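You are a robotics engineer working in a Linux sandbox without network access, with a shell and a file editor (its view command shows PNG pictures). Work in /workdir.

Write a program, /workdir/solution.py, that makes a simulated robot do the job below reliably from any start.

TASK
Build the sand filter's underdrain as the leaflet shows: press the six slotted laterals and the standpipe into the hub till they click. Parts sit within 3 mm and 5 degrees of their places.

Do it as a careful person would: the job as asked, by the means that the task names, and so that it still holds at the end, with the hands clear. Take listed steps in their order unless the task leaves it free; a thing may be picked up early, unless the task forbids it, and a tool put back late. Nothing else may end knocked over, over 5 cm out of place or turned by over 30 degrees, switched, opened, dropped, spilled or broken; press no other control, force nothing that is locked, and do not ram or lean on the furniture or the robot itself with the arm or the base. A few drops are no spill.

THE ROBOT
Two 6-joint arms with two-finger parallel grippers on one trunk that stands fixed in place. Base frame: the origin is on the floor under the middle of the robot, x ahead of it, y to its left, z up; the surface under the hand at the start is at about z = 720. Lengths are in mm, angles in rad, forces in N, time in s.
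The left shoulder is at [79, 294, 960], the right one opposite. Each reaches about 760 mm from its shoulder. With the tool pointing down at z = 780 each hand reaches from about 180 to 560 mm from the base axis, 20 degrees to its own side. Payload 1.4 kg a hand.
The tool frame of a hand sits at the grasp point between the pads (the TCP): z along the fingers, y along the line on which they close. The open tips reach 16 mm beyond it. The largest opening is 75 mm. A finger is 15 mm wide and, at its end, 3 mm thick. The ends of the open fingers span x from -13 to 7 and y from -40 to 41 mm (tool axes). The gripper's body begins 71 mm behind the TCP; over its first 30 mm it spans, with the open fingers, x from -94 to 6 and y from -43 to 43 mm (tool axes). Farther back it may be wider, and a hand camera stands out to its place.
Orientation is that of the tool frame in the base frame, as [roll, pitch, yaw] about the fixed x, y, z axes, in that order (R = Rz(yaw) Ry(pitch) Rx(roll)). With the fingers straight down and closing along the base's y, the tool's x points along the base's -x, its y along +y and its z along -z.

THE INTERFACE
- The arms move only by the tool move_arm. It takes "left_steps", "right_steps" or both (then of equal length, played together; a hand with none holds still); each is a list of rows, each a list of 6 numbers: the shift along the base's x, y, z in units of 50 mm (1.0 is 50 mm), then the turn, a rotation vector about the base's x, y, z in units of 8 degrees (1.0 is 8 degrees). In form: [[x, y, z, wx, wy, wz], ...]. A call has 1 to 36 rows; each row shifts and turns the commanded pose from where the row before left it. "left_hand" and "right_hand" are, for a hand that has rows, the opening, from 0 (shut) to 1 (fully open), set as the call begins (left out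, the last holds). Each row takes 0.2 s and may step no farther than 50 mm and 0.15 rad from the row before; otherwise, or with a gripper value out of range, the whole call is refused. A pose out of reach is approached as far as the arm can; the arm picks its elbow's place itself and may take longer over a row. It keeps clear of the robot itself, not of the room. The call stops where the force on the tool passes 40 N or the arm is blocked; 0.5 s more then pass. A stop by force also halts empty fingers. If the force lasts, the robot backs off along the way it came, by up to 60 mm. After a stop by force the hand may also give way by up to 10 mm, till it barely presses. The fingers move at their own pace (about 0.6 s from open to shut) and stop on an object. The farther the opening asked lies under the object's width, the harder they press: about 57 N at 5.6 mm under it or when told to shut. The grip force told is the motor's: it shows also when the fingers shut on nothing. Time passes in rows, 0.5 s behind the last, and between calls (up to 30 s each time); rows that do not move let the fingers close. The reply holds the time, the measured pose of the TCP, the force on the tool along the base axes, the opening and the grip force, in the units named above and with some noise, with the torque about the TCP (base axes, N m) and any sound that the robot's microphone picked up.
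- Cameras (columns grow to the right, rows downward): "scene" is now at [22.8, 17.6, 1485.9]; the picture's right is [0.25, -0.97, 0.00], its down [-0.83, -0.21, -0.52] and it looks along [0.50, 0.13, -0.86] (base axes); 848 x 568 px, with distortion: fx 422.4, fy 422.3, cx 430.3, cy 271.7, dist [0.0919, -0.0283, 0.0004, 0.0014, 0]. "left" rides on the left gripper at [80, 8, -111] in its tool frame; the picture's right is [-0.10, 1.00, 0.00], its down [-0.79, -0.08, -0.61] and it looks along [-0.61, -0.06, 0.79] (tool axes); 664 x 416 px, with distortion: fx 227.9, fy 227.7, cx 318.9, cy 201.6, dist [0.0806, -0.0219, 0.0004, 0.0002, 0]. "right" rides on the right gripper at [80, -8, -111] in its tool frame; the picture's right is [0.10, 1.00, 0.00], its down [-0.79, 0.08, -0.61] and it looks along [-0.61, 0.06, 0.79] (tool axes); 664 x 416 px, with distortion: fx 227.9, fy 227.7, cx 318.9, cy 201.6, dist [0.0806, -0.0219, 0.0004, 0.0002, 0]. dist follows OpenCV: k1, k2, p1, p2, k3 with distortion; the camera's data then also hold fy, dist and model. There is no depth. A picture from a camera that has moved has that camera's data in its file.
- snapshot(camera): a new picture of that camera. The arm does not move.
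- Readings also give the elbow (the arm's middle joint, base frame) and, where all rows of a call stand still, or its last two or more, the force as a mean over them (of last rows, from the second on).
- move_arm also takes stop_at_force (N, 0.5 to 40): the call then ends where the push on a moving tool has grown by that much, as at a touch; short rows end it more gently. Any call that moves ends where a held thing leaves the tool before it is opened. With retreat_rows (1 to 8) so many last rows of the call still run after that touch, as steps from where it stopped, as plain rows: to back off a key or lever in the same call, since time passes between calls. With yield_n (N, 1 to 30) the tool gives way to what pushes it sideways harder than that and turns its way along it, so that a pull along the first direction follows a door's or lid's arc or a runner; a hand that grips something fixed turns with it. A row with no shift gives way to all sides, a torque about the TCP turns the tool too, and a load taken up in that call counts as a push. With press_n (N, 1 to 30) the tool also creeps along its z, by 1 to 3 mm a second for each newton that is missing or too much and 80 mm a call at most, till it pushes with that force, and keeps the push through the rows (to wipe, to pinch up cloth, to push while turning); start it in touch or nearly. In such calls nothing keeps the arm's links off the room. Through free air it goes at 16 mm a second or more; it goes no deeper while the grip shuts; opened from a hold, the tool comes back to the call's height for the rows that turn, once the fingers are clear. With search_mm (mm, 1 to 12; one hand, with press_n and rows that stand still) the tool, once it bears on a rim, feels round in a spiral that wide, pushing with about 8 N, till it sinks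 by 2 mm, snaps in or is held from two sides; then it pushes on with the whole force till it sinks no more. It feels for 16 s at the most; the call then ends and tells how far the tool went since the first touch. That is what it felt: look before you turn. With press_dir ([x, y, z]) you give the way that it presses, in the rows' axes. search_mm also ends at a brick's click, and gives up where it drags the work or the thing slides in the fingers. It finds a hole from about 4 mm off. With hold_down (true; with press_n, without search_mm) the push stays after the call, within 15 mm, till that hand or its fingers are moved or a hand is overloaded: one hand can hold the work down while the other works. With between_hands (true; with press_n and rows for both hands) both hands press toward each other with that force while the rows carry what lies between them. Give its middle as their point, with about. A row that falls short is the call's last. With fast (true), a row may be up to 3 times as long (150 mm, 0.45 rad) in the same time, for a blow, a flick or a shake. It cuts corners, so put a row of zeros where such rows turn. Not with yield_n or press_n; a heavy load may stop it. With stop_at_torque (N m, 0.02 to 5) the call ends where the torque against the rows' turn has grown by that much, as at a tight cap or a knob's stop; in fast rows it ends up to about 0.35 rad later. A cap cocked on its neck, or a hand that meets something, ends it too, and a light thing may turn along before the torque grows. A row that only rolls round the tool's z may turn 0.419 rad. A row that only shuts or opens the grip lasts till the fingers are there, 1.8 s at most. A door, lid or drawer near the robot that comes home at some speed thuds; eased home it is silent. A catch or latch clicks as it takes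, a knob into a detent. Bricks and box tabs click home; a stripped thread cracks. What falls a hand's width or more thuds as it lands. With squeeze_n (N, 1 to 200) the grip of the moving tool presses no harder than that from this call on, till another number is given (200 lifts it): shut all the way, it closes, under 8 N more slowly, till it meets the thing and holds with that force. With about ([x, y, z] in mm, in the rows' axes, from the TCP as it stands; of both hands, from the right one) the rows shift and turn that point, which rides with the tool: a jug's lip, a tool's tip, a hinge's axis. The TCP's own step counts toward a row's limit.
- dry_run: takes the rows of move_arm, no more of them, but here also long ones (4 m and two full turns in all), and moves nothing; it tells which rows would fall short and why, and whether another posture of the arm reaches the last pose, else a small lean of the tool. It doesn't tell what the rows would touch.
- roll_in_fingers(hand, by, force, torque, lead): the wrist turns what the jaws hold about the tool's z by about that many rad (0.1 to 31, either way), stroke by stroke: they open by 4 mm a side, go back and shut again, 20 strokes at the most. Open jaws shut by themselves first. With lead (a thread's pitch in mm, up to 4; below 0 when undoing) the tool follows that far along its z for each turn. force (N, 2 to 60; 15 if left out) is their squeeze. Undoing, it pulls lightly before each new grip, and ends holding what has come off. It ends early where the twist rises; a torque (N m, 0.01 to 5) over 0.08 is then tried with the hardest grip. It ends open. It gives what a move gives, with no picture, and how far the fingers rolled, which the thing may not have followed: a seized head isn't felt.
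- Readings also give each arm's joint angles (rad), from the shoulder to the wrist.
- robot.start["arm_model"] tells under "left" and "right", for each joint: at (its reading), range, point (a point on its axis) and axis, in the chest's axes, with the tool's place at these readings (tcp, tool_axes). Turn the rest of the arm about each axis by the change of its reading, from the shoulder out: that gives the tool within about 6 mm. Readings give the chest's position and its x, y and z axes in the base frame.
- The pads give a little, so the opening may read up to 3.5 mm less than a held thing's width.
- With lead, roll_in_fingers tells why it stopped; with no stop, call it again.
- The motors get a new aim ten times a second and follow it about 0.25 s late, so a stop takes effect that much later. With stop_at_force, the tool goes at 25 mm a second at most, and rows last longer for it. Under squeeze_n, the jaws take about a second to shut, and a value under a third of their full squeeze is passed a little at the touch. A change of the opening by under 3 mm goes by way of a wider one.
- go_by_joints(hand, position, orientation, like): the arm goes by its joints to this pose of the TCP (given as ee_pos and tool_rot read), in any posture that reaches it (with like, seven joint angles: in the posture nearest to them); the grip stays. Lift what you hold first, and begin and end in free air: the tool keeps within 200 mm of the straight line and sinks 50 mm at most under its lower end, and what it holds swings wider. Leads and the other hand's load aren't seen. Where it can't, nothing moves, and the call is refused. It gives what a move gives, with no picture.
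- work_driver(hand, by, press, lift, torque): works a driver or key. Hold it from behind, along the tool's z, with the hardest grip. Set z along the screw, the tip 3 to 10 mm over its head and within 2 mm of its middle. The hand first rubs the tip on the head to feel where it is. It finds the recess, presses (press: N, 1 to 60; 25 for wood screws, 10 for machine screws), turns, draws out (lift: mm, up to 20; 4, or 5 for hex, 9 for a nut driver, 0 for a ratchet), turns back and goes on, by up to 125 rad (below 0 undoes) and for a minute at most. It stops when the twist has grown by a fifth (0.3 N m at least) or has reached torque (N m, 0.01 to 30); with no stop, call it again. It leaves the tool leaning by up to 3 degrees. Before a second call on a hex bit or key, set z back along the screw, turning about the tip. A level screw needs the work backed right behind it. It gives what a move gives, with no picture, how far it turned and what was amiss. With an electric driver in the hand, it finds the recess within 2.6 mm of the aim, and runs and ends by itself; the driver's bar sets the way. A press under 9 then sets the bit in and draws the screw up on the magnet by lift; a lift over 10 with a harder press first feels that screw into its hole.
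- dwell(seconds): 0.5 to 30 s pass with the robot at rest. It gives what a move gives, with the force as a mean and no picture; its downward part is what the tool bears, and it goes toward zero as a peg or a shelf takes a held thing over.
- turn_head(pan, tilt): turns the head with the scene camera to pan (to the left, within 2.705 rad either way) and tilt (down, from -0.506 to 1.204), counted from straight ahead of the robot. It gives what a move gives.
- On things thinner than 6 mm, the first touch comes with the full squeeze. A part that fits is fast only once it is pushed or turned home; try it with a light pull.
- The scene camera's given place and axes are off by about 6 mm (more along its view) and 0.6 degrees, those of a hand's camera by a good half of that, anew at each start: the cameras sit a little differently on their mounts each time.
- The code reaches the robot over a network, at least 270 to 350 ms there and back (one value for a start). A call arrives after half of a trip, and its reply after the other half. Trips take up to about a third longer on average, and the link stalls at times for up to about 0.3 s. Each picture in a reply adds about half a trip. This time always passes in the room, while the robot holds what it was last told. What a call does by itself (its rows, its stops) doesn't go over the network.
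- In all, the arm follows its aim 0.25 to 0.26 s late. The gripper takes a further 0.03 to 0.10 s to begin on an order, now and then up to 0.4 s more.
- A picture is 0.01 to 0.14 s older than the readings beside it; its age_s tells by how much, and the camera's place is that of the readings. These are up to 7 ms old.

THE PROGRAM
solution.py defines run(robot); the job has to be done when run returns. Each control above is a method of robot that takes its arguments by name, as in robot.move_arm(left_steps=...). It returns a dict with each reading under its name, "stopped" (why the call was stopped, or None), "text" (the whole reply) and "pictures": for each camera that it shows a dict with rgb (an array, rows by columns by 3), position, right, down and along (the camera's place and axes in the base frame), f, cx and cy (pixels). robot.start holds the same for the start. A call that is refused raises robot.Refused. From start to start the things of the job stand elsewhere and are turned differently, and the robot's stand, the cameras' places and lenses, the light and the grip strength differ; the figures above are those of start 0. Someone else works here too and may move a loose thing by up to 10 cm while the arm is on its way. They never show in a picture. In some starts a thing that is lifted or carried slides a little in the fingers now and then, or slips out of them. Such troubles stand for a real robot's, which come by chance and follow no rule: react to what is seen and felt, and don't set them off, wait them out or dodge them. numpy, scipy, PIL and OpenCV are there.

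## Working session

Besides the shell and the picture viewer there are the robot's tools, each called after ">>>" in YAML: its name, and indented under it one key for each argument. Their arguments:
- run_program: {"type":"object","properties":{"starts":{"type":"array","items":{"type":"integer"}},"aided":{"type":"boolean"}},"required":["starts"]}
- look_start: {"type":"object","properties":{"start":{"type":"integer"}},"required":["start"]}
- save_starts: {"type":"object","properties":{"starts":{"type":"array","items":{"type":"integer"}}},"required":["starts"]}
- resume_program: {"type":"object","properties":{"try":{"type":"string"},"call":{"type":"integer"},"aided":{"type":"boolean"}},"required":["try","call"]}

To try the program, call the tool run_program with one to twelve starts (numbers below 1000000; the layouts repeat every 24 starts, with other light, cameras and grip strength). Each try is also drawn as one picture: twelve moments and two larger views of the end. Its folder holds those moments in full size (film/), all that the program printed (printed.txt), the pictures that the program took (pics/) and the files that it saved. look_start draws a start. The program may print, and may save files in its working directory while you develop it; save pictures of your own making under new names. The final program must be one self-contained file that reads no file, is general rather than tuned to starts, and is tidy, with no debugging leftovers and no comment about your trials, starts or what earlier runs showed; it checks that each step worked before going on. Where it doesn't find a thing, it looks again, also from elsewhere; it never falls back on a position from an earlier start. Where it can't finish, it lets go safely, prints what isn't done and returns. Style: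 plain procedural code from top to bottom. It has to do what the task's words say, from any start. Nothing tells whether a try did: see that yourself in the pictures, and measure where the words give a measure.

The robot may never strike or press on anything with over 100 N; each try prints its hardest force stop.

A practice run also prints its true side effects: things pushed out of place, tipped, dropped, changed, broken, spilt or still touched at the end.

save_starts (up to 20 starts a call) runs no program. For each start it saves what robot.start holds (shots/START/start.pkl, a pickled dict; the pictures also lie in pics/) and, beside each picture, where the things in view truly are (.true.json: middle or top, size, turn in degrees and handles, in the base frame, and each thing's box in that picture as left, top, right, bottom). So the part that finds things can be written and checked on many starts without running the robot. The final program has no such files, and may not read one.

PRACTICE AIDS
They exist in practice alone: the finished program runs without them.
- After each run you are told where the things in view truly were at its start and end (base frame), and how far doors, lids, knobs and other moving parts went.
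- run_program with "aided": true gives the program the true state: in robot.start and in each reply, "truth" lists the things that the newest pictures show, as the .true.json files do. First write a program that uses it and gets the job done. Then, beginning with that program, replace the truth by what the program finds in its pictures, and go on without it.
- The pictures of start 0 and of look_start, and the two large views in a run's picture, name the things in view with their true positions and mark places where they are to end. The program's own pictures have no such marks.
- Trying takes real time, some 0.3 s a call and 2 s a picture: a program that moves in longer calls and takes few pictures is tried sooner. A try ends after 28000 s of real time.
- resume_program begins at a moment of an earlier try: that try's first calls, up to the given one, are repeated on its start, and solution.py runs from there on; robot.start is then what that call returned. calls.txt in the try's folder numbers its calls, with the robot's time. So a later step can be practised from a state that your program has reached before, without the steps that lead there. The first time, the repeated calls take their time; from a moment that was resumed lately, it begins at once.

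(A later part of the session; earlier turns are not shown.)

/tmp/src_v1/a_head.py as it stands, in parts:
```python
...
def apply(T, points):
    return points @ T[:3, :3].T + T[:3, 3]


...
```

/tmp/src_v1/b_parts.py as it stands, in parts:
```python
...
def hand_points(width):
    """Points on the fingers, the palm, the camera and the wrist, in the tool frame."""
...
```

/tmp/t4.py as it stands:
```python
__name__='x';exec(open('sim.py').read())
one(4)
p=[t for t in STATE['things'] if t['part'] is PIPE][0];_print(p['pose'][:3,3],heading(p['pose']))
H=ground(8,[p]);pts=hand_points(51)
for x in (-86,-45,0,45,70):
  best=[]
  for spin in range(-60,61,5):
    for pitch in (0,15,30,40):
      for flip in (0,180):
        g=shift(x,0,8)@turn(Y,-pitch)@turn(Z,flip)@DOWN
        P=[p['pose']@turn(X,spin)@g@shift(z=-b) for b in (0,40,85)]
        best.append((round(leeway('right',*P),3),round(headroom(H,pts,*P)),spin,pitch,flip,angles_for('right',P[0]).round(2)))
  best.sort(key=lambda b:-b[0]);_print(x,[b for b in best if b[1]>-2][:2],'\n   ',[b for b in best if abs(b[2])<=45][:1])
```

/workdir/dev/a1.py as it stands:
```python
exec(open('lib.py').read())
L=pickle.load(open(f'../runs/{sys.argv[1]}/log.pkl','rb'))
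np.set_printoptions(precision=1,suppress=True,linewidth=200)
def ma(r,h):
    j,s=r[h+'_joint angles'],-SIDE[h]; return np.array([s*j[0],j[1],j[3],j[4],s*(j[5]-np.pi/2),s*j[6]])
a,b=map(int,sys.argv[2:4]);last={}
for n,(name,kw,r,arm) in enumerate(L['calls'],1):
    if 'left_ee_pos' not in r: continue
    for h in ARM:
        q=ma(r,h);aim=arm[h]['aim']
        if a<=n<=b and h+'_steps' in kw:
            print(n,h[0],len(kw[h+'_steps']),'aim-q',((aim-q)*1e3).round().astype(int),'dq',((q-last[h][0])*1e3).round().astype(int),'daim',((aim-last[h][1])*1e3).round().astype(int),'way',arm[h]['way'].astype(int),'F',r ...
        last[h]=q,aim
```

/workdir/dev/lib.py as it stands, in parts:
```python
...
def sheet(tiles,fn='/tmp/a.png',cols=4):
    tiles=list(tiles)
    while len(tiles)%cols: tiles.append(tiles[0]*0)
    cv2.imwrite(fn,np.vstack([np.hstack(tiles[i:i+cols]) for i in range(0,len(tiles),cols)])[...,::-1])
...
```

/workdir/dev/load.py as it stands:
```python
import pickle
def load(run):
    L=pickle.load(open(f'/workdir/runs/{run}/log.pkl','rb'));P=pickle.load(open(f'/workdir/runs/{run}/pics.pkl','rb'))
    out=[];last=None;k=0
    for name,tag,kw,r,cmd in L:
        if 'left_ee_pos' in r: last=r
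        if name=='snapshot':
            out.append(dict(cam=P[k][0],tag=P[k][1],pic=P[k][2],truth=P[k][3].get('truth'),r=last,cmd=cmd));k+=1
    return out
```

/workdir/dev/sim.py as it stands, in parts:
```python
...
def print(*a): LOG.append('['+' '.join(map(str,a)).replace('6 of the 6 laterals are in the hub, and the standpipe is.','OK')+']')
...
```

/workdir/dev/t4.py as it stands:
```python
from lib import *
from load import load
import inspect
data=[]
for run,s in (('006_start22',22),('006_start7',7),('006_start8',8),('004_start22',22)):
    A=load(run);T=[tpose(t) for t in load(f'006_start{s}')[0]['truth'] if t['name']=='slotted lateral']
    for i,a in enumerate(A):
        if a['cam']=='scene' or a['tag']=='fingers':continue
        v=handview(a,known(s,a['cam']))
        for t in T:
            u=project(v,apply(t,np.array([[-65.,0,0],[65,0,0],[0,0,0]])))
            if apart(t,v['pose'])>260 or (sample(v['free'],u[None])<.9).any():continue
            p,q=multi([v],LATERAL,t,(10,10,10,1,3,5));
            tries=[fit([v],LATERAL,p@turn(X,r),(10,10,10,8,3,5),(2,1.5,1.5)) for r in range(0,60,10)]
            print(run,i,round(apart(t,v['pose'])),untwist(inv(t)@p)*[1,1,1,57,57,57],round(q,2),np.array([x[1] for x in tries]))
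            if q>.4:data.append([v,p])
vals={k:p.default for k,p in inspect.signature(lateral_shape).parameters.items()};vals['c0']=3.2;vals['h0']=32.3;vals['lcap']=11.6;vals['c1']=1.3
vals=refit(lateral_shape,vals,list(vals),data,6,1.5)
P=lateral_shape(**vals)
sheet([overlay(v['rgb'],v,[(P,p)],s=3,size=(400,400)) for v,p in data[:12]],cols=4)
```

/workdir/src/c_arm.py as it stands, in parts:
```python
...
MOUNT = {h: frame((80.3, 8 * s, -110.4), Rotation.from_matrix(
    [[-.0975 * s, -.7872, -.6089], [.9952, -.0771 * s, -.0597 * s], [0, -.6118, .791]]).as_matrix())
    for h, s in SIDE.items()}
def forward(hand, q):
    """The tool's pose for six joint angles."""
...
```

>>> run_program:
  starts: [1,3,5,7]
  aided: true

```text
start 1: the program ran to its end; ended at 353 s after 91 calls; force stops 0; side effects: none; picture: runs/017_start1/film.png
truly, at the start (base frame, mm): filter hub middle [445.0, -74.0, 749.0], turned -26.0 degrees; slotted lateral middle [462.0, 334.0, 734.0], turned -68.0 degrees; slotted lateral middle [401.0, 235.0, 734.0], turned -86.0 degrees; slotted lateral middle [490.0, 68.0, 734.0], turned -53.0 degrees; slotted lateral middle [482.0, -204.0, 734.0], turned -62.0 degrees; slotted lateral middle [482.0, -336.0, 734.0], turned -102.0 degrees; slotted lateral middle [464.0, -443.0, 734.0], turned -71.0 degrees; standpipe middle [641.0, -351.0, 748.0], turned 15.0 degrees
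truly, at the end (base frame, mm): filter hub middle [384.0, -50.0, 749.0], turned -23.0 degrees; slotted lateral middle [462.0, 334.0, 734.0], turned -68.0 degrees; slotted lateral middle [401.0, 235.0, 734.0], turned -86.0 degrees; slotted lateral middle [490.0, 68.0, 734.0], turned -53.0 degrees; slotted lateral middle [482.0, -204.0, 734.0], turned -62.0 degrees; slotted lateral middle [482.0, -336.0, 734.0], turned -102.0 degrees; slotted lateral middle [464.0, -443.0, 734.0], turned -71.0 degrees; standpipe middle [641.0, -351.0, 748.0], turned 15.0 degrees; hinge pin middle [383.0, 576.0, 730.0], turned -90.0 degrees; hose cuff middle [485.0, 560.0, 748.0], turned -90.0 degrees
 hub q0.68 moved [  7.5 -13.7  19.1] err [  5.4 -20.9  19.1] yaw -1.6 ttilt 0
Trouble: a move was cut short: ["row 22 (row 22: the arm would meet the robot's body; short by 11.0 mm and 0.0 rad)"]
[ 43   158] survey 4.7s () False 8 hub [382.2 -57.3 720. ] h38 p0.0 err [-1.8 -7.3  0. ] yaw 0.5 ttilt 0 q0.73
[ 43   158] calibrate left
[ 46   173]   sight hub q0.68 moved [  7.3 -13.7  19. ] err [  5.5 -21.   19. ] yaw -1.7 ttilt 0
Trouble: a move was cut short: ["row 22 (row 22: the arm would meet the robot's body; short by 5.0 mm and 0.0 rad)"]
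[ 51   190] survey 5.1s () False 8 hub [381.9 -57.3 720. ] h37 p0.0 err [-2.1 -7.3  0. ] yaw 0.4 ttilt 0 q0.73
[ 51   190] calibrate left
[ 54   205]   sight hub q0.69 moved [  7.5 -13.7  19. ] err [  5.4 -21.   19. ] yaw -1.7 ttilt 0
Trouble: a move was cut short: ["row 22 (row 22: the arm would meet the robot's body; short by 4.0 mm and 0.0 rad)"]
[ 59   222] survey 5.6s () False 8 hub [382.1 -57.3 720. ] h37 p0.0 err [-1.9 -7.3  0. ] yaw 0.5 ttilt 0 q0.73
[ 59   222] calibrate left
[ 62   238]   sight hub q0.69 moved [  7.2 -13.7  19.1] err [  5.3 -21.   19.1] yaw -1.6 ttilt 0
Trouble: a move was cut short: ["row 22 (row 22: the arm would meet the robot's body; short by 11.0 mm and 0.0 rad)"]
[ 67   255] survey 5.7s () False 8 hub [382.  -57.3 720. ] h37 p0.0 err [-2.  -7.3  0. ] yaw 0.5 ttilt 0 q0.74
[ 67   255] calibrate left
[ 70   270]   sight hub q0.69 moved [  7.4 -13.4  19.1] err [  5.4 -20.7  19.1] yaw -1.7 ttilt 0
Trouble: a move was cut short: ["row 22 (row 22: the arm would meet the robot's body; short by 10.0 mm and 0.0 rad)"]
[ 75   287] survey 5.4s () False 8 hub [382.2 -57.3 720. ] h37 p0.0 err [-1.8 -7.3  0. ] yaw 0.4 ttilt 0 q0.73
[ 75   287] calibrate left
[ 78   303]   sight hub q0.68 moved [  6.8 -13.6  19. ] err [  5.1 -20.9  19. ] yaw -1.7 ttilt 0
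Trouble: a move was cut short: ["row 22 (row 22: the arm would meet the robot's body; short by 4.0 mm and 0.0 rad)"]
[ 83   320] survey 5.3s () False 8 hub [382.  -57.3 720. ] h37 p0.0 err [-2.  -7.3  0. ] yaw 0.4 ttilt 0 q0.73
[ 83   320] calibrate left
[ 86   335]   sight hub q0.69 moved [  7.5 -13.6  19.1] err [  5.5 -21.   19.1] yaw -1.6 ttilt 0
Trouble: a move was cut short: ["row 22 (row 22: the arm would meet the robot's body; short by 11.0 mm and 0.0 rad)"]
[ 91   352] survey 5.7s () False 8 hub [382.2 -57.4 720. ] h38 p0.0 err [-1.8 -7.4  0. ] yaw 0.6 ttilt 0 q0.73
0 of the 6 laterals are in the hub, and the standpipe is not.
[ 91   352] END

start 3: the program ran to its end; ended at 594 s after 215 calls; force stops 0; side effects: none; picture: runs/017_start3/film.png
truly, at the start (base frame, mm): filter hub middle [523.0, 40.0, 749.0], turned 162.0 degrees; slotted lateral middle [401.0, 335.0, 734.0], turned -124.0 degrees; slotted lateral middle [323.0, 222.0, 734.0], turned -90.0 degrees; slotted lateral middle [375.0, 148.0, 734.0], turned -91.0 degrees; slotted lateral middle [404.0, -248.0, 734.0], turned -111.0 degrees; slotted lateral middle [361.0, -334.0, 734.0], turned -81.0 degrees; slotted lateral middle [331.0, -424.0, 734.0], turned -71.0 degrees; standpipe middle [536.0, -358.0, 748.0], turned -2.0 degrees; hose cuff middle [385.0, 560.0, 748.0], turned -90.0 degrees; vacuum head wheel middle [506.0, 500.0, 748.0], turned -90.0 degrees; hinge pin middle [283.0, 576.0, 730.0], turned -90.0 degrees; vacuum head wheel middle [504.0, 560.0, 748.0], turned -90.0 degrees; vacuum head wheel middle [506.0, 620.0, 748.0], turned -90.0 degrees; pipe rest middle [538.0, -358.0, 727.0], turned -92.0 degrees; wheel rest middle [505.0, 590.0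, 725.0], turned -90.0 degrees; vacuum head wheel middle [506.0, 680.0, 748.0], turned -90.0 degrees
truly, at the end (base frame, mm): filter hub middle [403.0, 34.0, 749.0], turned 89.0 degrees; slotted lateral middle [401.0, 335.0, 734.0], turned -124.0 degrees; slotted lateral middle [323.0, 222.0, 734.0], turned -90.0 degrees; slotted lateral middle [485.0, 80.0, 741.0], turned 119.0 degrees; slotted lateral middle [320.0, -11.0, 741.0], turned -61.0 degrees; slotted lateral middle [361.0, -334.0, 734.0], turned -81.0 degrees; slotted lateral middle [331.0, -424.0, 734.0], turned -71.0 degrees; standpipe middle [536.0, -358.0, 748.0], turned -2.0 degrees; hinge pin middle [283.0, 576.0, 730.0], turned -90.0 degrees; hose cuff middle [385.0, 560.0, 748.0], turned -90.0 degrees; vacuum head wheel middle [504.0, 560.0, 748.0], turned -90.0 degrees; vacuum head wheel middle [506.0, 620.0, 748.0], turned -90.0 degrees; vacuum head wheel middle [506.0, 500.0, 748.0], turned -90.0 degrees; wheel rest middle [505.0, 590.0, 725.0], turned -90.0 degrees; vacuum head wheel middle [506.0, 680.0, 748.0], turned -90.0 degrees
 grip [-12.   0.   8.]
[176   473]   sight lateral q0.72 moved [-6.1 -1.7  3.2] err [-8.6  8.8  3.2] yaw 1.2 ttilt 90
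Trouble: a move was cut short: ["row 2 (row 2: the arm would meet the robot's body; short by 6.0 mm and 0.017 rad)"]
[180   482] survey 5.1s (0, 3) False 6 hub [398.3  42.9 720. ] h29 p0.0 err [-4.7  8.9  0. ] yaw -0.2 ttilt 0 q0.76
[180   482] pick left lateral [322.  233.5 734. ] h-1 p0.0 spin 0 grip [-12.   0.   8.]
[183   495]   sight lateral q0.73 moved [-7.7 -2.9  2.9] err [-8.7  8.5  2.9] yaw 1.1 ttilt 90
Trouble: a move was cut short: ["row 2 (row 2: the arm would meet the robot's body; short by 5.0 mm and 0.0 rad)"]
[187   504] survey 4.9s (0, 3) False 6 hub [398.8  43.  720. ] h29 p0.0 err [-4.2  9.   0. ] yaw -0.2 ttilt 0 q0.76
[187   504] pick left lateral [320.  232.2 734. ] h-1 p0.0 spin 0 grip [-12.   0.   8.]
[190   517]   sight lateral q0.70 moved [-5.2 -1.9  3. ] err [-8.3  8.3  3. ] yaw 1.1 ttilt 90
Trouble: a move was cut short: ["row 2 (row 2: the arm would meet the robot's body; short by 4.0 mm and 0.0 rad)"]
[194   526] survey 5.3s (0, 3) False 6 hub [398.4  43.  720. ] h29 p0.0 err [-4.6  9.   0. ] yaw -0.1 ttilt 0 q0.76
[194   526] pick left lateral [321.3 233.1 734. ] h-1 p0.0 spin 0 grip [-12.   0.   8.]
[197   539]   sight lateral q0.70 moved [-6.9 -2.6  2.9] err [-8.6  8.5  2.9] yaw 1.1 ttilt 90
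Trouble: a move was cut short: ["row 2 (row 2: the arm would meet the robot's body; short by 6.0 mm and 0.0 rad)"]
[201   548] survey 5.5s (0, 3) False 6 hub [398.6  43.  720. ] h29 p0.0 err [-4.4  9.   0. ] yaw -0.2 ttilt 0 q0.76
[201   548] pick left lateral [321. 233. 734.] h-1 p0.0 spin 0 grip [-12.   0.   8.]
[204   562]   sight lateral q0.73 moved [-6.8 -2.3  3.3] err [-8.8  8.6  3.3] yaw 1.1 ttilt 90
Trouble: a move was cut short: ["row 3 (row 3: the arm would meet the robot's body; short by 11.0 mm and 0.017 rad)"]
[208   571] survey 5.2s (0, 3) False 6 hub [398.5  43.  720. ] h29 p0.0 err [-4.5  9.   0. ] yaw -0.2 ttilt 0 q0.76
[208   571] pick left lateral [322.8 233.7 734. ] h-0 p0.0 spin 0 grip [-12.   0.   8.]
[211   584]   sight lateral q0.73 moved [-8.4 -3.3  3.1] err [-8.6  8.4  3.1] yaw 1.1 ttilt 90
Trouble: a move was cut short: ["row 3 (row 3: the arm would meet the robot's body; short by 11.0 mm and 0.0 rad)"]
[215   593] survey 5.5s (0, 3) False 6 hub [398.3  43.  720. ] h29 p0.0 err [-4.7  9.   0. ] yaw -0.2 ttilt 0 q0.77
2 of the 6 laterals are in the hub, and the standpipe is not.
[215   593] END

start 5: the program ran to its end; ended at 808 s after 345 calls; force stops 0; side effects: none; picture: runs/017_start5/film.png
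truly, at the start (base frame, mm): filter hub middle [431.0, 123.0, 749.0], turned 7.0 degrees; slotted lateral middle [558.0, 482.0, 734.0], turned -97.0 degrees; slotted lateral middle [538.0, 385.0, 734.0], turned -82.0 degrees; slotted lateral middle [355.0, 223.0, 734.0], turned -106.0 degrees; slotted lateral middle [362.0, 4.0, 734.0], turned -120.0 degrees; slotted lateral middle [492.0, -151.0, 734.0], turned -117.0 degrees; slotted lateral middle [386.0, -285.0, 734.0], turned -115.0 degrees; standpipe middle [615.0, -160.0, 748.0], turned -10.0 degrees
truly, at the end (base frame, mm): filter hub middle [394.0, 32.0, 749.0], turned -91.0 degrees; slotted lateral middle [394.0, 126.0, 741.0], turned 179.0 degrees; slotted lateral middle [476.0, 78.0, 741.0], turned 119.0 degrees; slotted lateral middle [475.0, -16.0, 741.0], turned 59.0 degrees; slotted lateral middle [312.0, 80.0, 741.0], turned -121.0 degrees; slotted lateral middle [311.0, -14.0, 741.0], turned -61.0 degrees; slotted lateral middle [393.0, -62.0, 741.0], turned -1.0 degrees; standpipe middle [394.0, 32.0, 859.0], turned 20.0 degrees; hinge pin middle [333.0, 726.0, 730.0], turned -90.0 degrees; hose cuff middle [435.0, 710.0, 748.0], turned -90.0 degrees
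alse [-6.2  0.5 -7.4]
Trouble: the right hand has not got the standpipe
[293   678] survey 4.5s (0, 1, 2, 3, 4, 5) False 2 hub [396.2  38.8 720. ] h30 p0.0 err [0.2 0.8 0. ] yaw -0.3 ttilt 0 q0.79
[293   678] fit_pipe right -5 160
[293   678] pick right standpipe [ 615.  -159.3  748. ] h80 p0.0 spin -5 grip [-88.1  -0.    7.7]
[296   691]   sight standpipe q0.97 moved [ 2.5 -0.4 -0.4] err [ 2.6  1.2 -0.4] yaw 0.5 ttilt 90
[299   695]   sight standpipe q0.96 moved [-0.4  0.2 -0.7] err [ 2.1  1.4 -1.1] yaw 0.5 ttilt 90
[304   703]   creep right True [-1.4  1.  -1.5]
[305   705]   opening 39.2
[306   705]    STOPPED stopped in row 11 (right hand): the held thing left the tool; the commanded pose is now the measured one
Trouble: the standpipe slipped out of the right hand
[309   716] survey 4.5s (0, 1, 2, 3, 4, 5) False 2 hub [396.1  38.9 720. ] h30 p0.0 err [0.1 0.9 0. ] yaw -0.3 ttilt 0 q0.79
[309   716] fit_pipe right -5 160
[309   716] pick right standpipe [ 615.1 -159.6  748. ] h80 p0.0 spin -5 grip [-88.1  -0.    7.7]
[312   728]   sight standpipe q0.97 moved [ 2.1 -0.5 -0.7] err [2.2 0.9 0.3] yaw 0.4 ttilt 90
[315   732]   sight standpipe q0.97 moved [-0.3  0.4 -0.8] err [ 1.9  1.3 -0.5] yaw 0.4 ttilt 90
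[320   740]   creep right True [-0.9  0.  -0.7]
[321   742]   opening 38.9
[329   768]   sight hub q0.67 moved [ 3.4 -0.1  2. ] err [3.6 0.8 2. ] yaw -0.6 ttilt 0
[329   768]   sight_pipe hub err [ 0.9 -2.1 -1.3] yaw -0.8 ttilt 0 pipe err [ 0.8  1.7 -0. ] yaw 160.1 ttilt 3 rel [-7.1 -4.2 76.4] axis [  0.   -3.5 -57.2] q [np.float64(0.63), np.float64(0.67), np.float64(0.51)]
[331   773]   creep right True [ 0.4  0.7 -0.2]
[331   773] press r [-32.8  -1.4  -0.   -0.   -0.2  -0.3] F[-1.3 -1.9  0.6]
[332   775]      r [-29.   -0.3   0.9   0.   -0.1  -0.4] F[-2.5 -0.1  0.3]
[333   776]      r [-25.2  -1.   -0.4  -0.2  -0.   -0.1] F[-1.3 -1.   0.3]
[334   778]      r [-21.   -0.6  -0.   -0.2  -0.   -0.1] F[-2.2 -0.4  0.5]
[335   779]      r [-18.6  -1.2  -0.5  -0.2   0.1  -0.2] F[-2.5 -0.5 -0.1]
[336   781]      r [-9.   1.5 -0.9 -0.   0.   0.4] F[-1.9 -1.3 -0.2]
[337   782]      r [-3.4  5.   2.   0.1 -0.3  0.7] F[-4.1 -1.2  0.2]
[338   782]    heard snap
[338   784]      r [-2.9  3.4  1.9  0.  -0.2  0.6] F[-6.5  0.3  2.8]
[339   785]   pressed True 1 depth 4.2
[345   807] survey 4.0s (0, 1, 2, 3, 4, 5) True 1 hub [392.9  33.2 720. ] h29 p0.0 err [-1.1  1.2  0. ] yaw 0.3 ttilt 0 q0.71
6 of the 6 laterals are in the hub, and the standpipe is.
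[345   807] END

start 7: the program ran to its end; ended at 741 s after 315 calls; force stops 0; side effects: none; picture: runs/017_start7/film.png
truly, at the start (base frame, mm): filter hub middle [423.0, 89.0, 749.0], turned 66.0 degrees; slotted lateral middle [523.0, 494.0, 734.0], turned -73.0 degrees; slotted lateral middle [397.0, 373.0, 734.0], turned -85.0 degrees; slotted lateral middle [439.0, 218.0, 734.0], turned -90.0 degrees; slotted lateral middle [442.0, -92.0, 734.0], turned -82.0 degrees; slotted lateral middle [401.0, -161.0, 734.0], turned -91.0 degrees; slotted lateral middle [545.0, -280.0, 734.0], turned -98.0 degrees; standpipe middle [638.0, -79.0, 748.0], turned 0.0 degrees; pipe rest middle [640.0, -80.0, 727.0], turned -90.0 degrees
truly, at the end (base frame, mm): filter hub middle [396.0, 31.0, 749.0], turned -31.0 degrees; slotted lateral middle [398.0, 126.0, 741.0], turned 179.0 degrees; slotted lateral middle [479.0, 77.0, 741.0], turned 119.0 degrees; slotted lateral middle [477.0, -17.0, 741.0], turned 59.0 degrees; slotted lateral middle [315.0, 80.0, 741.0], turned -121.0 degrees; slotted lateral middle [314.0, -14.0, 741.0], turned -61.0 degrees; slotted lateral middle [395.0, -63.0, 741.0], turned -1.0 degrees; standpipe middle [396.0, 31.0, 859.0], turned 1.0 degrees; hinge pin middle [383.0, 726.0, 730.0], turned -90.0 degrees; hose cuff middle [485.0, 710.0, 748.0], turned -90.0 degrees
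0.6 -0.5 -0.3] F[-4.1 -4.7  2.3] r [-3.5  0.3  0.5  0.1 -0.2  0.2] F[-5.1  4.8  0.8]
[254   578]    heard snap, snap
[254   580]      l [ 1.2  1.5  1.7  0.4 -0.7 -0.2] F[-7.1 -5.3  2. ] r [-1.6 -0.7  0.9  0.2 -0.1 -0.3] F[-9.5  3.8  2. ]
[255   581]   pressed True 2 depth 4.2
[256   583]   draw_back 14 -> 3.7
[264   606] survey 4.5s (0, 1, 2, 3, 4, 5) False 2 hub [391.8  36.  720. ] h29 p0.0 err [-5.2  4.   0. ] yaw 0.4 ttilt 0 q0.74
[264   606] fit_pipe right -15 160
[264   606] pick right standpipe [636.1 -73.9 748. ] h90 p0.0 spin -15 grip [-88.1  -0.    7.7]
[267   619]   sight standpipe q0.97 moved [ 0.9 -2.3 -1.2] err [-2.   2.8 -1.2] yaw 0.2 ttilt 90
[270   623]   sight standpipe q0.97 moved [-0.1  0.1 -0.4] err [-2.1  2.9 -1.6] yaw 0.3 ttilt 90
[275   631]   creep right True [ 0.3  0.4 -0.8]
[276   633]   opening 38.9
[284   658]   sight hub q0.64 moved [6.7 1.1 1.7] err [1.5 5.1 1.7] yaw 0.4 ttilt 0
[284   658]   sight_pipe hub err [-0.6  2.6 -0.6] yaw 0.5 ttilt 0 pipe err [-1.7  4.4  0.7] yaw 175.0 ttilt 3 rel [-11.4  -9.9  76.5] axis [ -0.2  -3.8 -57.2] q [np.float64(0.53), np.float64(0.64), np.float64(0.53)]
[291   674]   sight hub q0.58 moved [6.5 1.4 1. ] err [1.3 5.5 1. ] yaw 0.4 ttilt 0
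[291   674]   sight_pipe hub err [-0.9  3.3 -0.4] yaw 0.3 ttilt 0 pipe err [-1.9  4.6 -1.1] yaw 157.1 ttilt 1 rel [-6.1 -5.4 78.2] axis [ -0.6  -1.5 -57.3] q [np.float64(0.54), np.float64(0.58), np.float64(0.49)]
[293   680]   creep right True [ 0.9 -0.1 -0.3]
[293   680] press r [-32.7  -0.8  -0.7  -0.1  -0.1  -0.4] F[-1.5 -0.5  0.7]
[294   681]      r [-29.1  -0.3  -1.7   0.3   0.1  -0.3] F[-2.1  0.4 -1.1]
[295   683]      r [-23.6   0.9  -0.6   0.3  -0.1  -0. ] F[-2.1 -0.1 -0.4]
[296   684]      r [-20.9   0.8  -0.    0.3  -0.   -0. ] F[-2.2 -0.1 -0.5]
[297   686]      r [-17.4  -1.    0.5  -0.1   0.    0. ] F[-2.8 -0.4  0.2]
[298   687]      r [-8.2  0.5  2.9 -0.7 -0.5  0.7] F[-0.9 -0.6 -1.1]
[299   688]      r [-1.2  1.7  5.7 -0.7 -0.7  0.6] F[-3.7  0.7 -0.3]
[300   688]    heard snap
[300   690]      r [-1.   1.1  1.6 -0.4 -0.1  0.4] F[-7.3  0.6  2.1]
[301   691]   pressed True 1 depth 1.2
[313   733] survey 18.7s (0, 1, 2, 3, 4, 5) False 1 hub [391.3  35.  720. ] h29 p0.0 err [-4.7  4.   0. ] yaw 0.2 ttilt 0 q0.66
Trouble: the standpipe is not to be seen
[315   740] survey 4.1s (0, 1, 2, 3, 4, 5) True 1 hub [392.   35.1 720. ] h29 p0.0 err [-4.   4.1  0. ] yaw 0.3 ttilt 0 q0.72
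6 of the 6 laterals are in the hub, and the standpipe is.
[315   740] END
```

```bash
cd /workdir/dev && python rep.py 017 | cut -c1-600; head -24 ../runs/017_start1/printed.txt | cut -c1-170; grep -n "creep right False" -B6 ../runs/017_start5/printed.txt | cut -c1-170; PYTHONPATH=. python /tmp/t4.py
```

```text
017_start1 S0 cal {Trouble: a move was cut short: ["row 33 (row 33: the arm would meet the robot's body; short by 14.0 mm and 0.0 rad)"]} S0 cal {Trouble: a move was cut short: ["row 22 (row 22: the arm would meet the robot's body; short by 10.0 mm and 0.0 rad)"]} S0 cal {Trouble: a move was cut short: ["row 22 (row 22: the arm would meet the robot's body; short by 4.0 mm and 0.0 rad)"]} S0 cal {Trouble: a move was cut short: ["row 22 (row 22: the arm would meet the robot's body; short by 11.0 mm and 0.0 rad)"]} S0 cal {Trouble: a move was cut short: ["row 22 (row 22: the arm would meet the ro
017_start3 S0 cal S0 l:hub put S0 cal S0 l:lat r:lat <T2 4.0> S2 l:hub put S2 l:lat {Trouble: a move was cut short: ["row 2 (row 2: the arm would meet the robot's body; short by 6.0 mm and 0.017 rad)"]} S2 l:lat {Trouble: a move was cut short: ["row 2 (row 2: the arm would meet the robot's body; short by 5.0 mm and 0.0 rad)"]} S2 l:lat {Trouble: a move was cut short: ["row 2 (row 2: the arm would meet the robot's body; short by 4.0 mm and 0.0 rad)"]} S2 l:lat {Trouble: a move was cut short: ["row 2 (row 2: the arm would meet the robot's body; short by 7.0 mm and 0.017 rad)"]} S2 l:lat {Trouble
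017_start5 S0 cal S0 l:hub put S0 cal S0 l:lat r:lat <T2 3.8> S2 l:hub put S2 l:lat r:lat <T2 3.1> S4 l:hub put S4 l:lat r:lat <T2 4.2> S6 r:sta {Trouble: the right hand has not got the standpipe} S6 r:sta STOPPED stopped in row 11 (right hand): the held thing left the tool; the commanded pose is now the measured one@306 {Trouble: the standpipe slipped out of the right hand} S6 r:sta <T1 4.2> S6T OK
017_start7 S0 cal S0 cal S0 l:lat {Trouble: the lateral is not where it was} S0 l:lat r:lat <T2 4.0> S2 l:hub put S2 l:lat r:lat <T2 3.9> S4 l:hub put S4 l:lat r:lat <T2 4.2> S6 r:sta <T1 1.2> S6(!7@313) {Trouble: the standpipe is not to be seen} S6T OK
[  4    12] survey 5.6s () False 8 hub [442.7 -81.  720. ] h34 p0.0 err [-2.3 -7.   0. ] yaw 0.1 ttilt 0 q0.70
[  4    12] calibrate left
[ 14    43]   sight hub q0.69 moved [-43.5  13.7  -4.4] err [ 15.2 -17.3  -4.4] yaw -2.3 ttilt 0
Trouble: a move was cut short: ["row 33 (row 33: the arm would meet the robot's body; short by 14.0 mm and 0.0 rad)"]
[ 19    63] survey 4.9s () False 8 hub [382.2 -57.3 720. ] h38 p0.0 err [-1.8 -7.3  0. ] yaw 0.5 ttilt 0 q0.73
[ 19    63] calibrate left
[ 22    78]   sight hub q0.70 moved [  7.1 -13.4  19.3] err [  5.2 -20.7  19.3] yaw -1.6 ttilt 0
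Trouble: a move was cut short: ["row 22 (row 22: the arm would meet the robot's body; short by 10.0 mm and 0.0 rad)"]
[ 27    95] survey 4.3s () False 8 hub [382.  -57.3 720. ] h37 p0.0 err [-2.  -7.3  0. ] yaw 0.5 ttilt 0 q0.73
[ 27    95] calibrate left
[ 30   109]   sight hub q0.68 moved [  7.4 -13.4  19. ] err [  5.4 -20.8  19. ] yaw -1.6 ttilt 0
Trouble: a move was cut short: ["row 22 (row 22: the arm would meet the robot's body; short by 4.0 mm and 0.0 rad)"]
[ 35   126] survey 4.7s () False 8 hub [382.  -57.2 720. ] h37 p0.0 err [-2.  -7.2  0. ] yaw 0.4 ttilt 0 q0.74
[ 35   126] calibrate left
[ 38   141]   sight hub q0.68 moved [  7.5 -13.7  19.1] err [  5.4 -20.9  19.1] yaw -1.6 ttilt 0
Trouble: a move was cut short: ["row 22 (row 22: the arm would meet the robot's body; short by 11.0 mm and 0.0 rad)"]
[ 43   158] survey 4.7s () False 8 hub [382.2 -57.3 720. ] h38 p0.0 err [-1.8 -7.3  0. ] yaw 0.5 ttilt 0 q0.73
[ 43   158] calibrate left
[ 46   173]   sight hub q0.68 moved [  7.3 -13.7  19. ] err [  5.5 -21.   19. ] yaw -1.7 ttilt 0
Trouble: a move was cut short: ["row 22 (row 22: the arm would meet the robot's body; short by 5.0 mm and 0.0 rad)"]
[ 51   190] survey 5.1s () False 8 hub [381.9 -57.3 720. ] h37 p0.0 err [-2.1 -7.3  0. ] yaw 0.4 ttilt 0 q0.73
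[ 51   190] calibrate left
[ 54   205]   sight hub q0.69 moved [  7.5 -13.7  19. ] err [  5.4 -21.   19. ] yaw -1.7 ttilt 0
Trouble: a move was cut short: ["row 22 (row 22: the arm would meet the robot's body; short by 4.0 mm and 0.0 rad)"]
117-[268   616]   draw_back 14 -> 2.8
118-[276   639] survey 4.6s (0, 1, 2, 3, 4, 5) False 2 hub [396.3  38.9 720. ] h30 p0.0 err [0.3 0.9 0. ] yaw -0.3 ttilt 0 q0.79
119-[276   639] fit_pipe right -5 160
120-[276   639] pick right standpipe [ 615.5 -159.2  748. ] h80 p0.0 spin -5 grip [-88.1  -0.    7.7]
121-[279   652]   sight standpipe q0.97 moved [ 1.8 -0.4 -0.7] err [ 2.3  0.4 -0.7] yaw 0.4 ttilt 90
122-[282   656]   sight standpipe q0.97 moved [-0.3  0.1 -0.3] err [ 2.1  0.5 -1. ] yaw 0.4 ttilt 90
123:[289   667]   creep right False [-6.2  0.5 -7.4]Traceback (most recent call last):
  File "/tmp/t4.py", line 1, in <module>
    __name__='x';exec(open('sim.py').read())
                 ~~~~^^^^^^^^^^^^^^^^^^^^^^^
  File "<string>", line 2, in <module>
  File "<string>", line 2, in <module>
  File "a_head.py", line 9, in <module>
ModuleNotFoundError: No module named 'cv2'
```

```bash
cd /workdir/dev && cp /tmp/t4.py t4b.py && python t4b.py; python a1.py 017_start5 283 289; python - <<'EOF'
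exec(open('lib.py').read())
np.set_printoptions(precision=0,suppress=True,linewidth=200)
import re
for run in ('017_start1','017_start3'):
    L=pickle.load(open(f'../runs/{run}/log.pkl','rb'));k=0
    for n,(name,kw,r,arm) in enumerate(L['calls'],1):
        if run=='017_start1' and n<16 and r.get('truth'):
            T=r['truth'];T=T['things'] if isinstance(T,dict) else T
            print(n,name,[(t['centre'],t['yaw']) for t in T if t['name']=='filter hub'],r.get('left_ee_pos'))
        ks=[x for x in r if 'out of reach' in x]
        if ks and k<3:
            k+=1;h='left';T=forward(h,arm[h]['aim']);P=apply(T,hand_points(75));print(run,n,len(kw[h+'_steps']),ks,r[ks[0]],'\n  aim',T[:3,3],'q',arm[h]['aim']*100,'z',T[:3,2]*100,'cam',(T@MOUNT[h])[:3,3],'ee',r[h+'_ee_pos'],'minx',P[P[:,0].argmin()])
EOF
```

```text
4  29 1345 call207 calr55 pair0.7 hub>460,40 pair1.5 hub>460,40 pair1.5 [Trouble: there is no way to fit the standpipe] [Trouble: there is no way to fit the standpipe]
[ 744. -179.  748.] 109.0
-86 [(np.float64(0.042), -1, -60, 0, 180, array([-0.09,  1.59,  0.54,  0.  , -0.36,  1.35])), (np.float64(-0.18), 0, -55, 0, 180, array([-0.08,  1.7 ,  0.24,  0.28, -0.34,  1.32]))] 
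    [(np.float64(0.022), -7, -45, 0, 0, array([ 0.07,  1.52,  0.48,  0.37, -0.18, -1.76]))]
-45 [(np.float64(-0.18), -1, -15, 0, 0, array([ 0.16,  1.53,  0.24,  1.12, -0.04, -1.73])), (np.float64(-0.18), -1, -15, 0, 180, array([ 0.03,  1.53,  0.24,  1.12, -0.08,  1.28]))] 
    [(np.float64(0.097), -12, -45, 0, 0, array([ 0.14,  1.42,  0.7 ,  0.25, -0.14, -1.71]))]
0 [(np.float64(-0.18), -1, -15, 0, 0, array([ 0.23,  1.52,  0.24,  1.12, -0.03, -1.67])), (np.float64(-0.18), -1, -15, 0, 180, array([ 0.1 ,  1.53,  0.24,  1.12, -0.06,  1.35]))] 
    [(np.float64(0.135), -12, -45, 0, 0, array([ 0.22,  1.37,  0.81,  0.19, -0.08, -1.65]))]
45 [(np.float64(-0.18), -1, -15, 0, 0, array([ 0.3 ,  1.52,  0.24,  1.12, -0.01, -1.6 ])), (np.float64(-0.18), -1, -15, 0, 180, array([ 0.17,  1.53,  0.24,  1.12, -0.04,  1.41]))] 
    [(np.float64(0.151), -12, -45, 0, 0, array([ 0.3 ,  1.35,  0.85,  0.16, -0.02, -1.6 ]))]
70 [(np.float64(-0.18), 4, -25, 40, 0, array([ 0.15,  1.56,  0.24,  1.06, -0.76, -1.8 ])), (np.float64(-0.18), 7, -20, 40, 0, array([ 0.16,  1.55,  0.24,  1.15, -0.75, -1.8 ]))] 
    [(np.float64(0.163), -13, -45, 15, 0, array([ 0.26,  1.32,  0.89,  0.17, -0.31, -1.62]))]
283 r 3 aim-q [ 10  35  -3  -6 -10   7] dq [  0  18   4 -18   0   2] daim [  3  19  -2 -16   1   3] way [ 1  1  1 -1 -1  1] F [-1.9, 0.2, 2.1] 
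284 r 3 aim-q [  5  34 -22  -7  -9   3] dq [ 12  21  -2 -12   0   7] daim [  7  20 -22 -13   2   3] way [ 1  1 -1 -1 -1  1] F [-4.8, -0.1, 0.9] 
285 r 3 aim-q [  3  33 -34  -5  -6   2] dq [  0  21  -2 -16   0   0] daim [ -2  20 -14 -15   2  -1] way [ 1  1 -1 -1 -1  1] F [-8.1, 0.6, 1.1] 
286 r 3 aim-q [  5  38 -44   0  -3   3] dq [  0  15 -10 -17   0   0] daim [  2  20 -20 -12   3   1] way [ 1  1 -1 -1 -1  1] F [-8.7, 1.4, 2.2] 
287 r 3 aim-q [  6  38 -35   2  11   6] dq [  4  28 -28  -9   5   0] daim [  5  28 -19  -7  19   3] way [ 1  1 -1 -1  1  1] F [-7.3, -0.3, 1.4] 
288 r 3 aim-q [  5  39 -14   9  12   6] dq [ 2 -1 35 -5  0  4] daim [ 1  0 56  2  0  3] way [ 1  1  1 -1  1  1] F [-0.1, -1.1, 1.5] 
289 r 3 aim-q [  4  36 -37  17  10   5] dq [ 0  3 -3  2  2  0] daim [ -1   1 -26  10   0  -1] way [ 1  1 -1  1  1  1] F [-8.9, -0.7, 1.6] 
1 move_arm [([445.0, -74.0, 749.0], -26.0)] [129.1, 570.3, 949.9]
2 move_arm [([445.0, -74.0, 749.0], -26.0)] [129.0, 570.2, 949.9]
3 turn_head [([445.0, -74.0, 749.0], -26.0)] [128.9, 570.1, 949.8]
4 snapshot [([445.0, -74.0, 749.0], -26.0)] None
5 move_arm [([404.0, -58.0, 749.0], -23.0)] [405.9, -46.0, 845.2]
6 move_arm [([384.0, -50.0, 749.0], -23.0)] [406.6, -46.9, 845.8]
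7 move_arm [([384.0, -50.0, 749.0], -23.0)] [406.4, -46.9, 845.6]
8 snapshot [([384.0, -50.0, 749.0], -23.0)] None
9 move_arm [([384.0, -50.0, 749.0], -23.0)] [392.8, -82.0, 856.1]
10 move_arm [([384.0, -50.0, 749.0], -23.0)] [392.8, -82.0, 856.2]
11 snapshot [([384.0, -50.0, 749.0], -23.0)] None
12 move_arm [([384.0, -50.0, 749.0], -23.0)] [443.3, -31.6, 853.0]
13 move_arm [([384.0, -50.0, 749.0], -23.0)] [443.8, -31.7, 852.8]
14 snapshot [([384.0, -50.0, 749.0], -23.0)] None
15 move_arm [([384.0, -50.0, 749.0], -23.0)] [314.4, -13.6, 852.8]
017_start1 15 35 ['left hand out of reach, approached as far as the arm can'] row 33 (row 33: the arm would meet the robot's body; short by 14.0 mm and 0.0 rad) 
  aim [313. -12. 823.] q [-105.   35.  223.    3.  -62. -117.] z [ 71.  -7. -70.] cam [179. -22. 845.] ee [314.4, -13.6, 852.8] minx [150.  42. 951.]
017_start1 23 23 ['left hand out of reach, approached as far as the arm can'] row 22 (row 22: the arm would meet the robot's body; short by 10.0 mm and 0.0 rad) 
  aim [ 322. -132.  827.] q [-121.  109.   87.  110.  -80.  -96.] z [ 69.  20. -70.] cam [ 188. -122.  856.] ee [323.5, -133.3, 846.1] minx [ 166. -212.  951.]
017_start1 31 24 ['left hand out of reach, approached as far as the arm can'] row 22 (row 22: the arm would meet the robot's body; short by 4.0 mm and 0.0 rad) 
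  aim [ 322. -132.  826.] q [-121.  109.   87.  110.  -80.  -96.] z [ 69.  20. -70.] cam [ 188. -122.  856.] ee [323.7, -133.3, 847.6] minx [ 166. -212.  951.]
017_start3 149 7 ['left hand out of reach, approached as far as the arm can'] row 2 (row 2: the arm would meet the robot's body; short by 6.0 mm and 0.017 rad) 
  aim [286. 224. 776.] q [-35.   7. 274. -10. -13. -35.] z [ 43.  -2. -90.] cam [166. 232. 840.] ee [280.4, 220.3, 808.3] minx [147. 246. 847.]
017_start3 156 7 ['left hand out of reach, approached as far as the arm can'] row 2 (row 2: the arm would meet the robot's body; short by 5.0 mm and 0.0 rad) 
  aim [285. 219. 776.] q [-37.   7. 274. -10. -13. -35.] z [ 43.  -3. -90.] cam [165. 230. 840.] ee [279.1, 220.7, 808.3] minx [146. 200. 848.]
017_start3 163 7 ['left hand out of reach, approached as far as the arm can'] row 2 (row 2: the arm would meet the robot's body; short by 4.0 mm and 0.0 rad) 
  aim [287. 224. 776.] q [-35.   7. 274. -10. -13. -35.] z [ 43.  -2. -90.] cam [166. 232. 840.] ee [280.3, 218.8, 807.6] minx [147. 245. 847.]
```

```bash
cd /workdir/dev && python - <<'EOF'
exec(open('lib.py').read())
tiles=[]
for run,ns in (('017_start5',[279,282]),('017_start7',[267,270]),('016_start6',[348,351])):
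    L=pickle.load(open(f'../runs/{run}/log.pkl','rb'))
    for a in L['looks']:
        if a['n'] in ns:
            tiles.append(cv2.resize((255*(a['pic']['rgb'][::-1,::-1][60:400,100:600]/255)**.7).astype('uint8'),(600,408),interpolation=cv2.INTER_CUBIC))
sheet(tiles,cols=3)
import glob,json
for f in glob.glob('../shots/3/**/*scene*.true.json',recursive=True):
    T=json.load(open(f));T=T['things'] if isinstance(T,dict) else T
    print([t for t in T if 'rest' in t['name']])
EOF
```

```text
[{'name': 'pipe rest', 'centre': [538.0, -358.0, 727.0], 'size': [140.0, 60.0, 14.0], 'yaw': -92.0, 'tilt': 0, 'foot_top_z': [720.0, 734.0], 'box': [479, 160, 536, 178]}, {'name': 'wheel rest', 'centre': [505.0, 590.0, 725.0], 'size': [240.0, 52.0, 10.0], 'yaw': -90.0, 'tilt': 0, 'foot_top_z': [720.0, 730.0], 'box': [36, 232, 165, 280]}]
```

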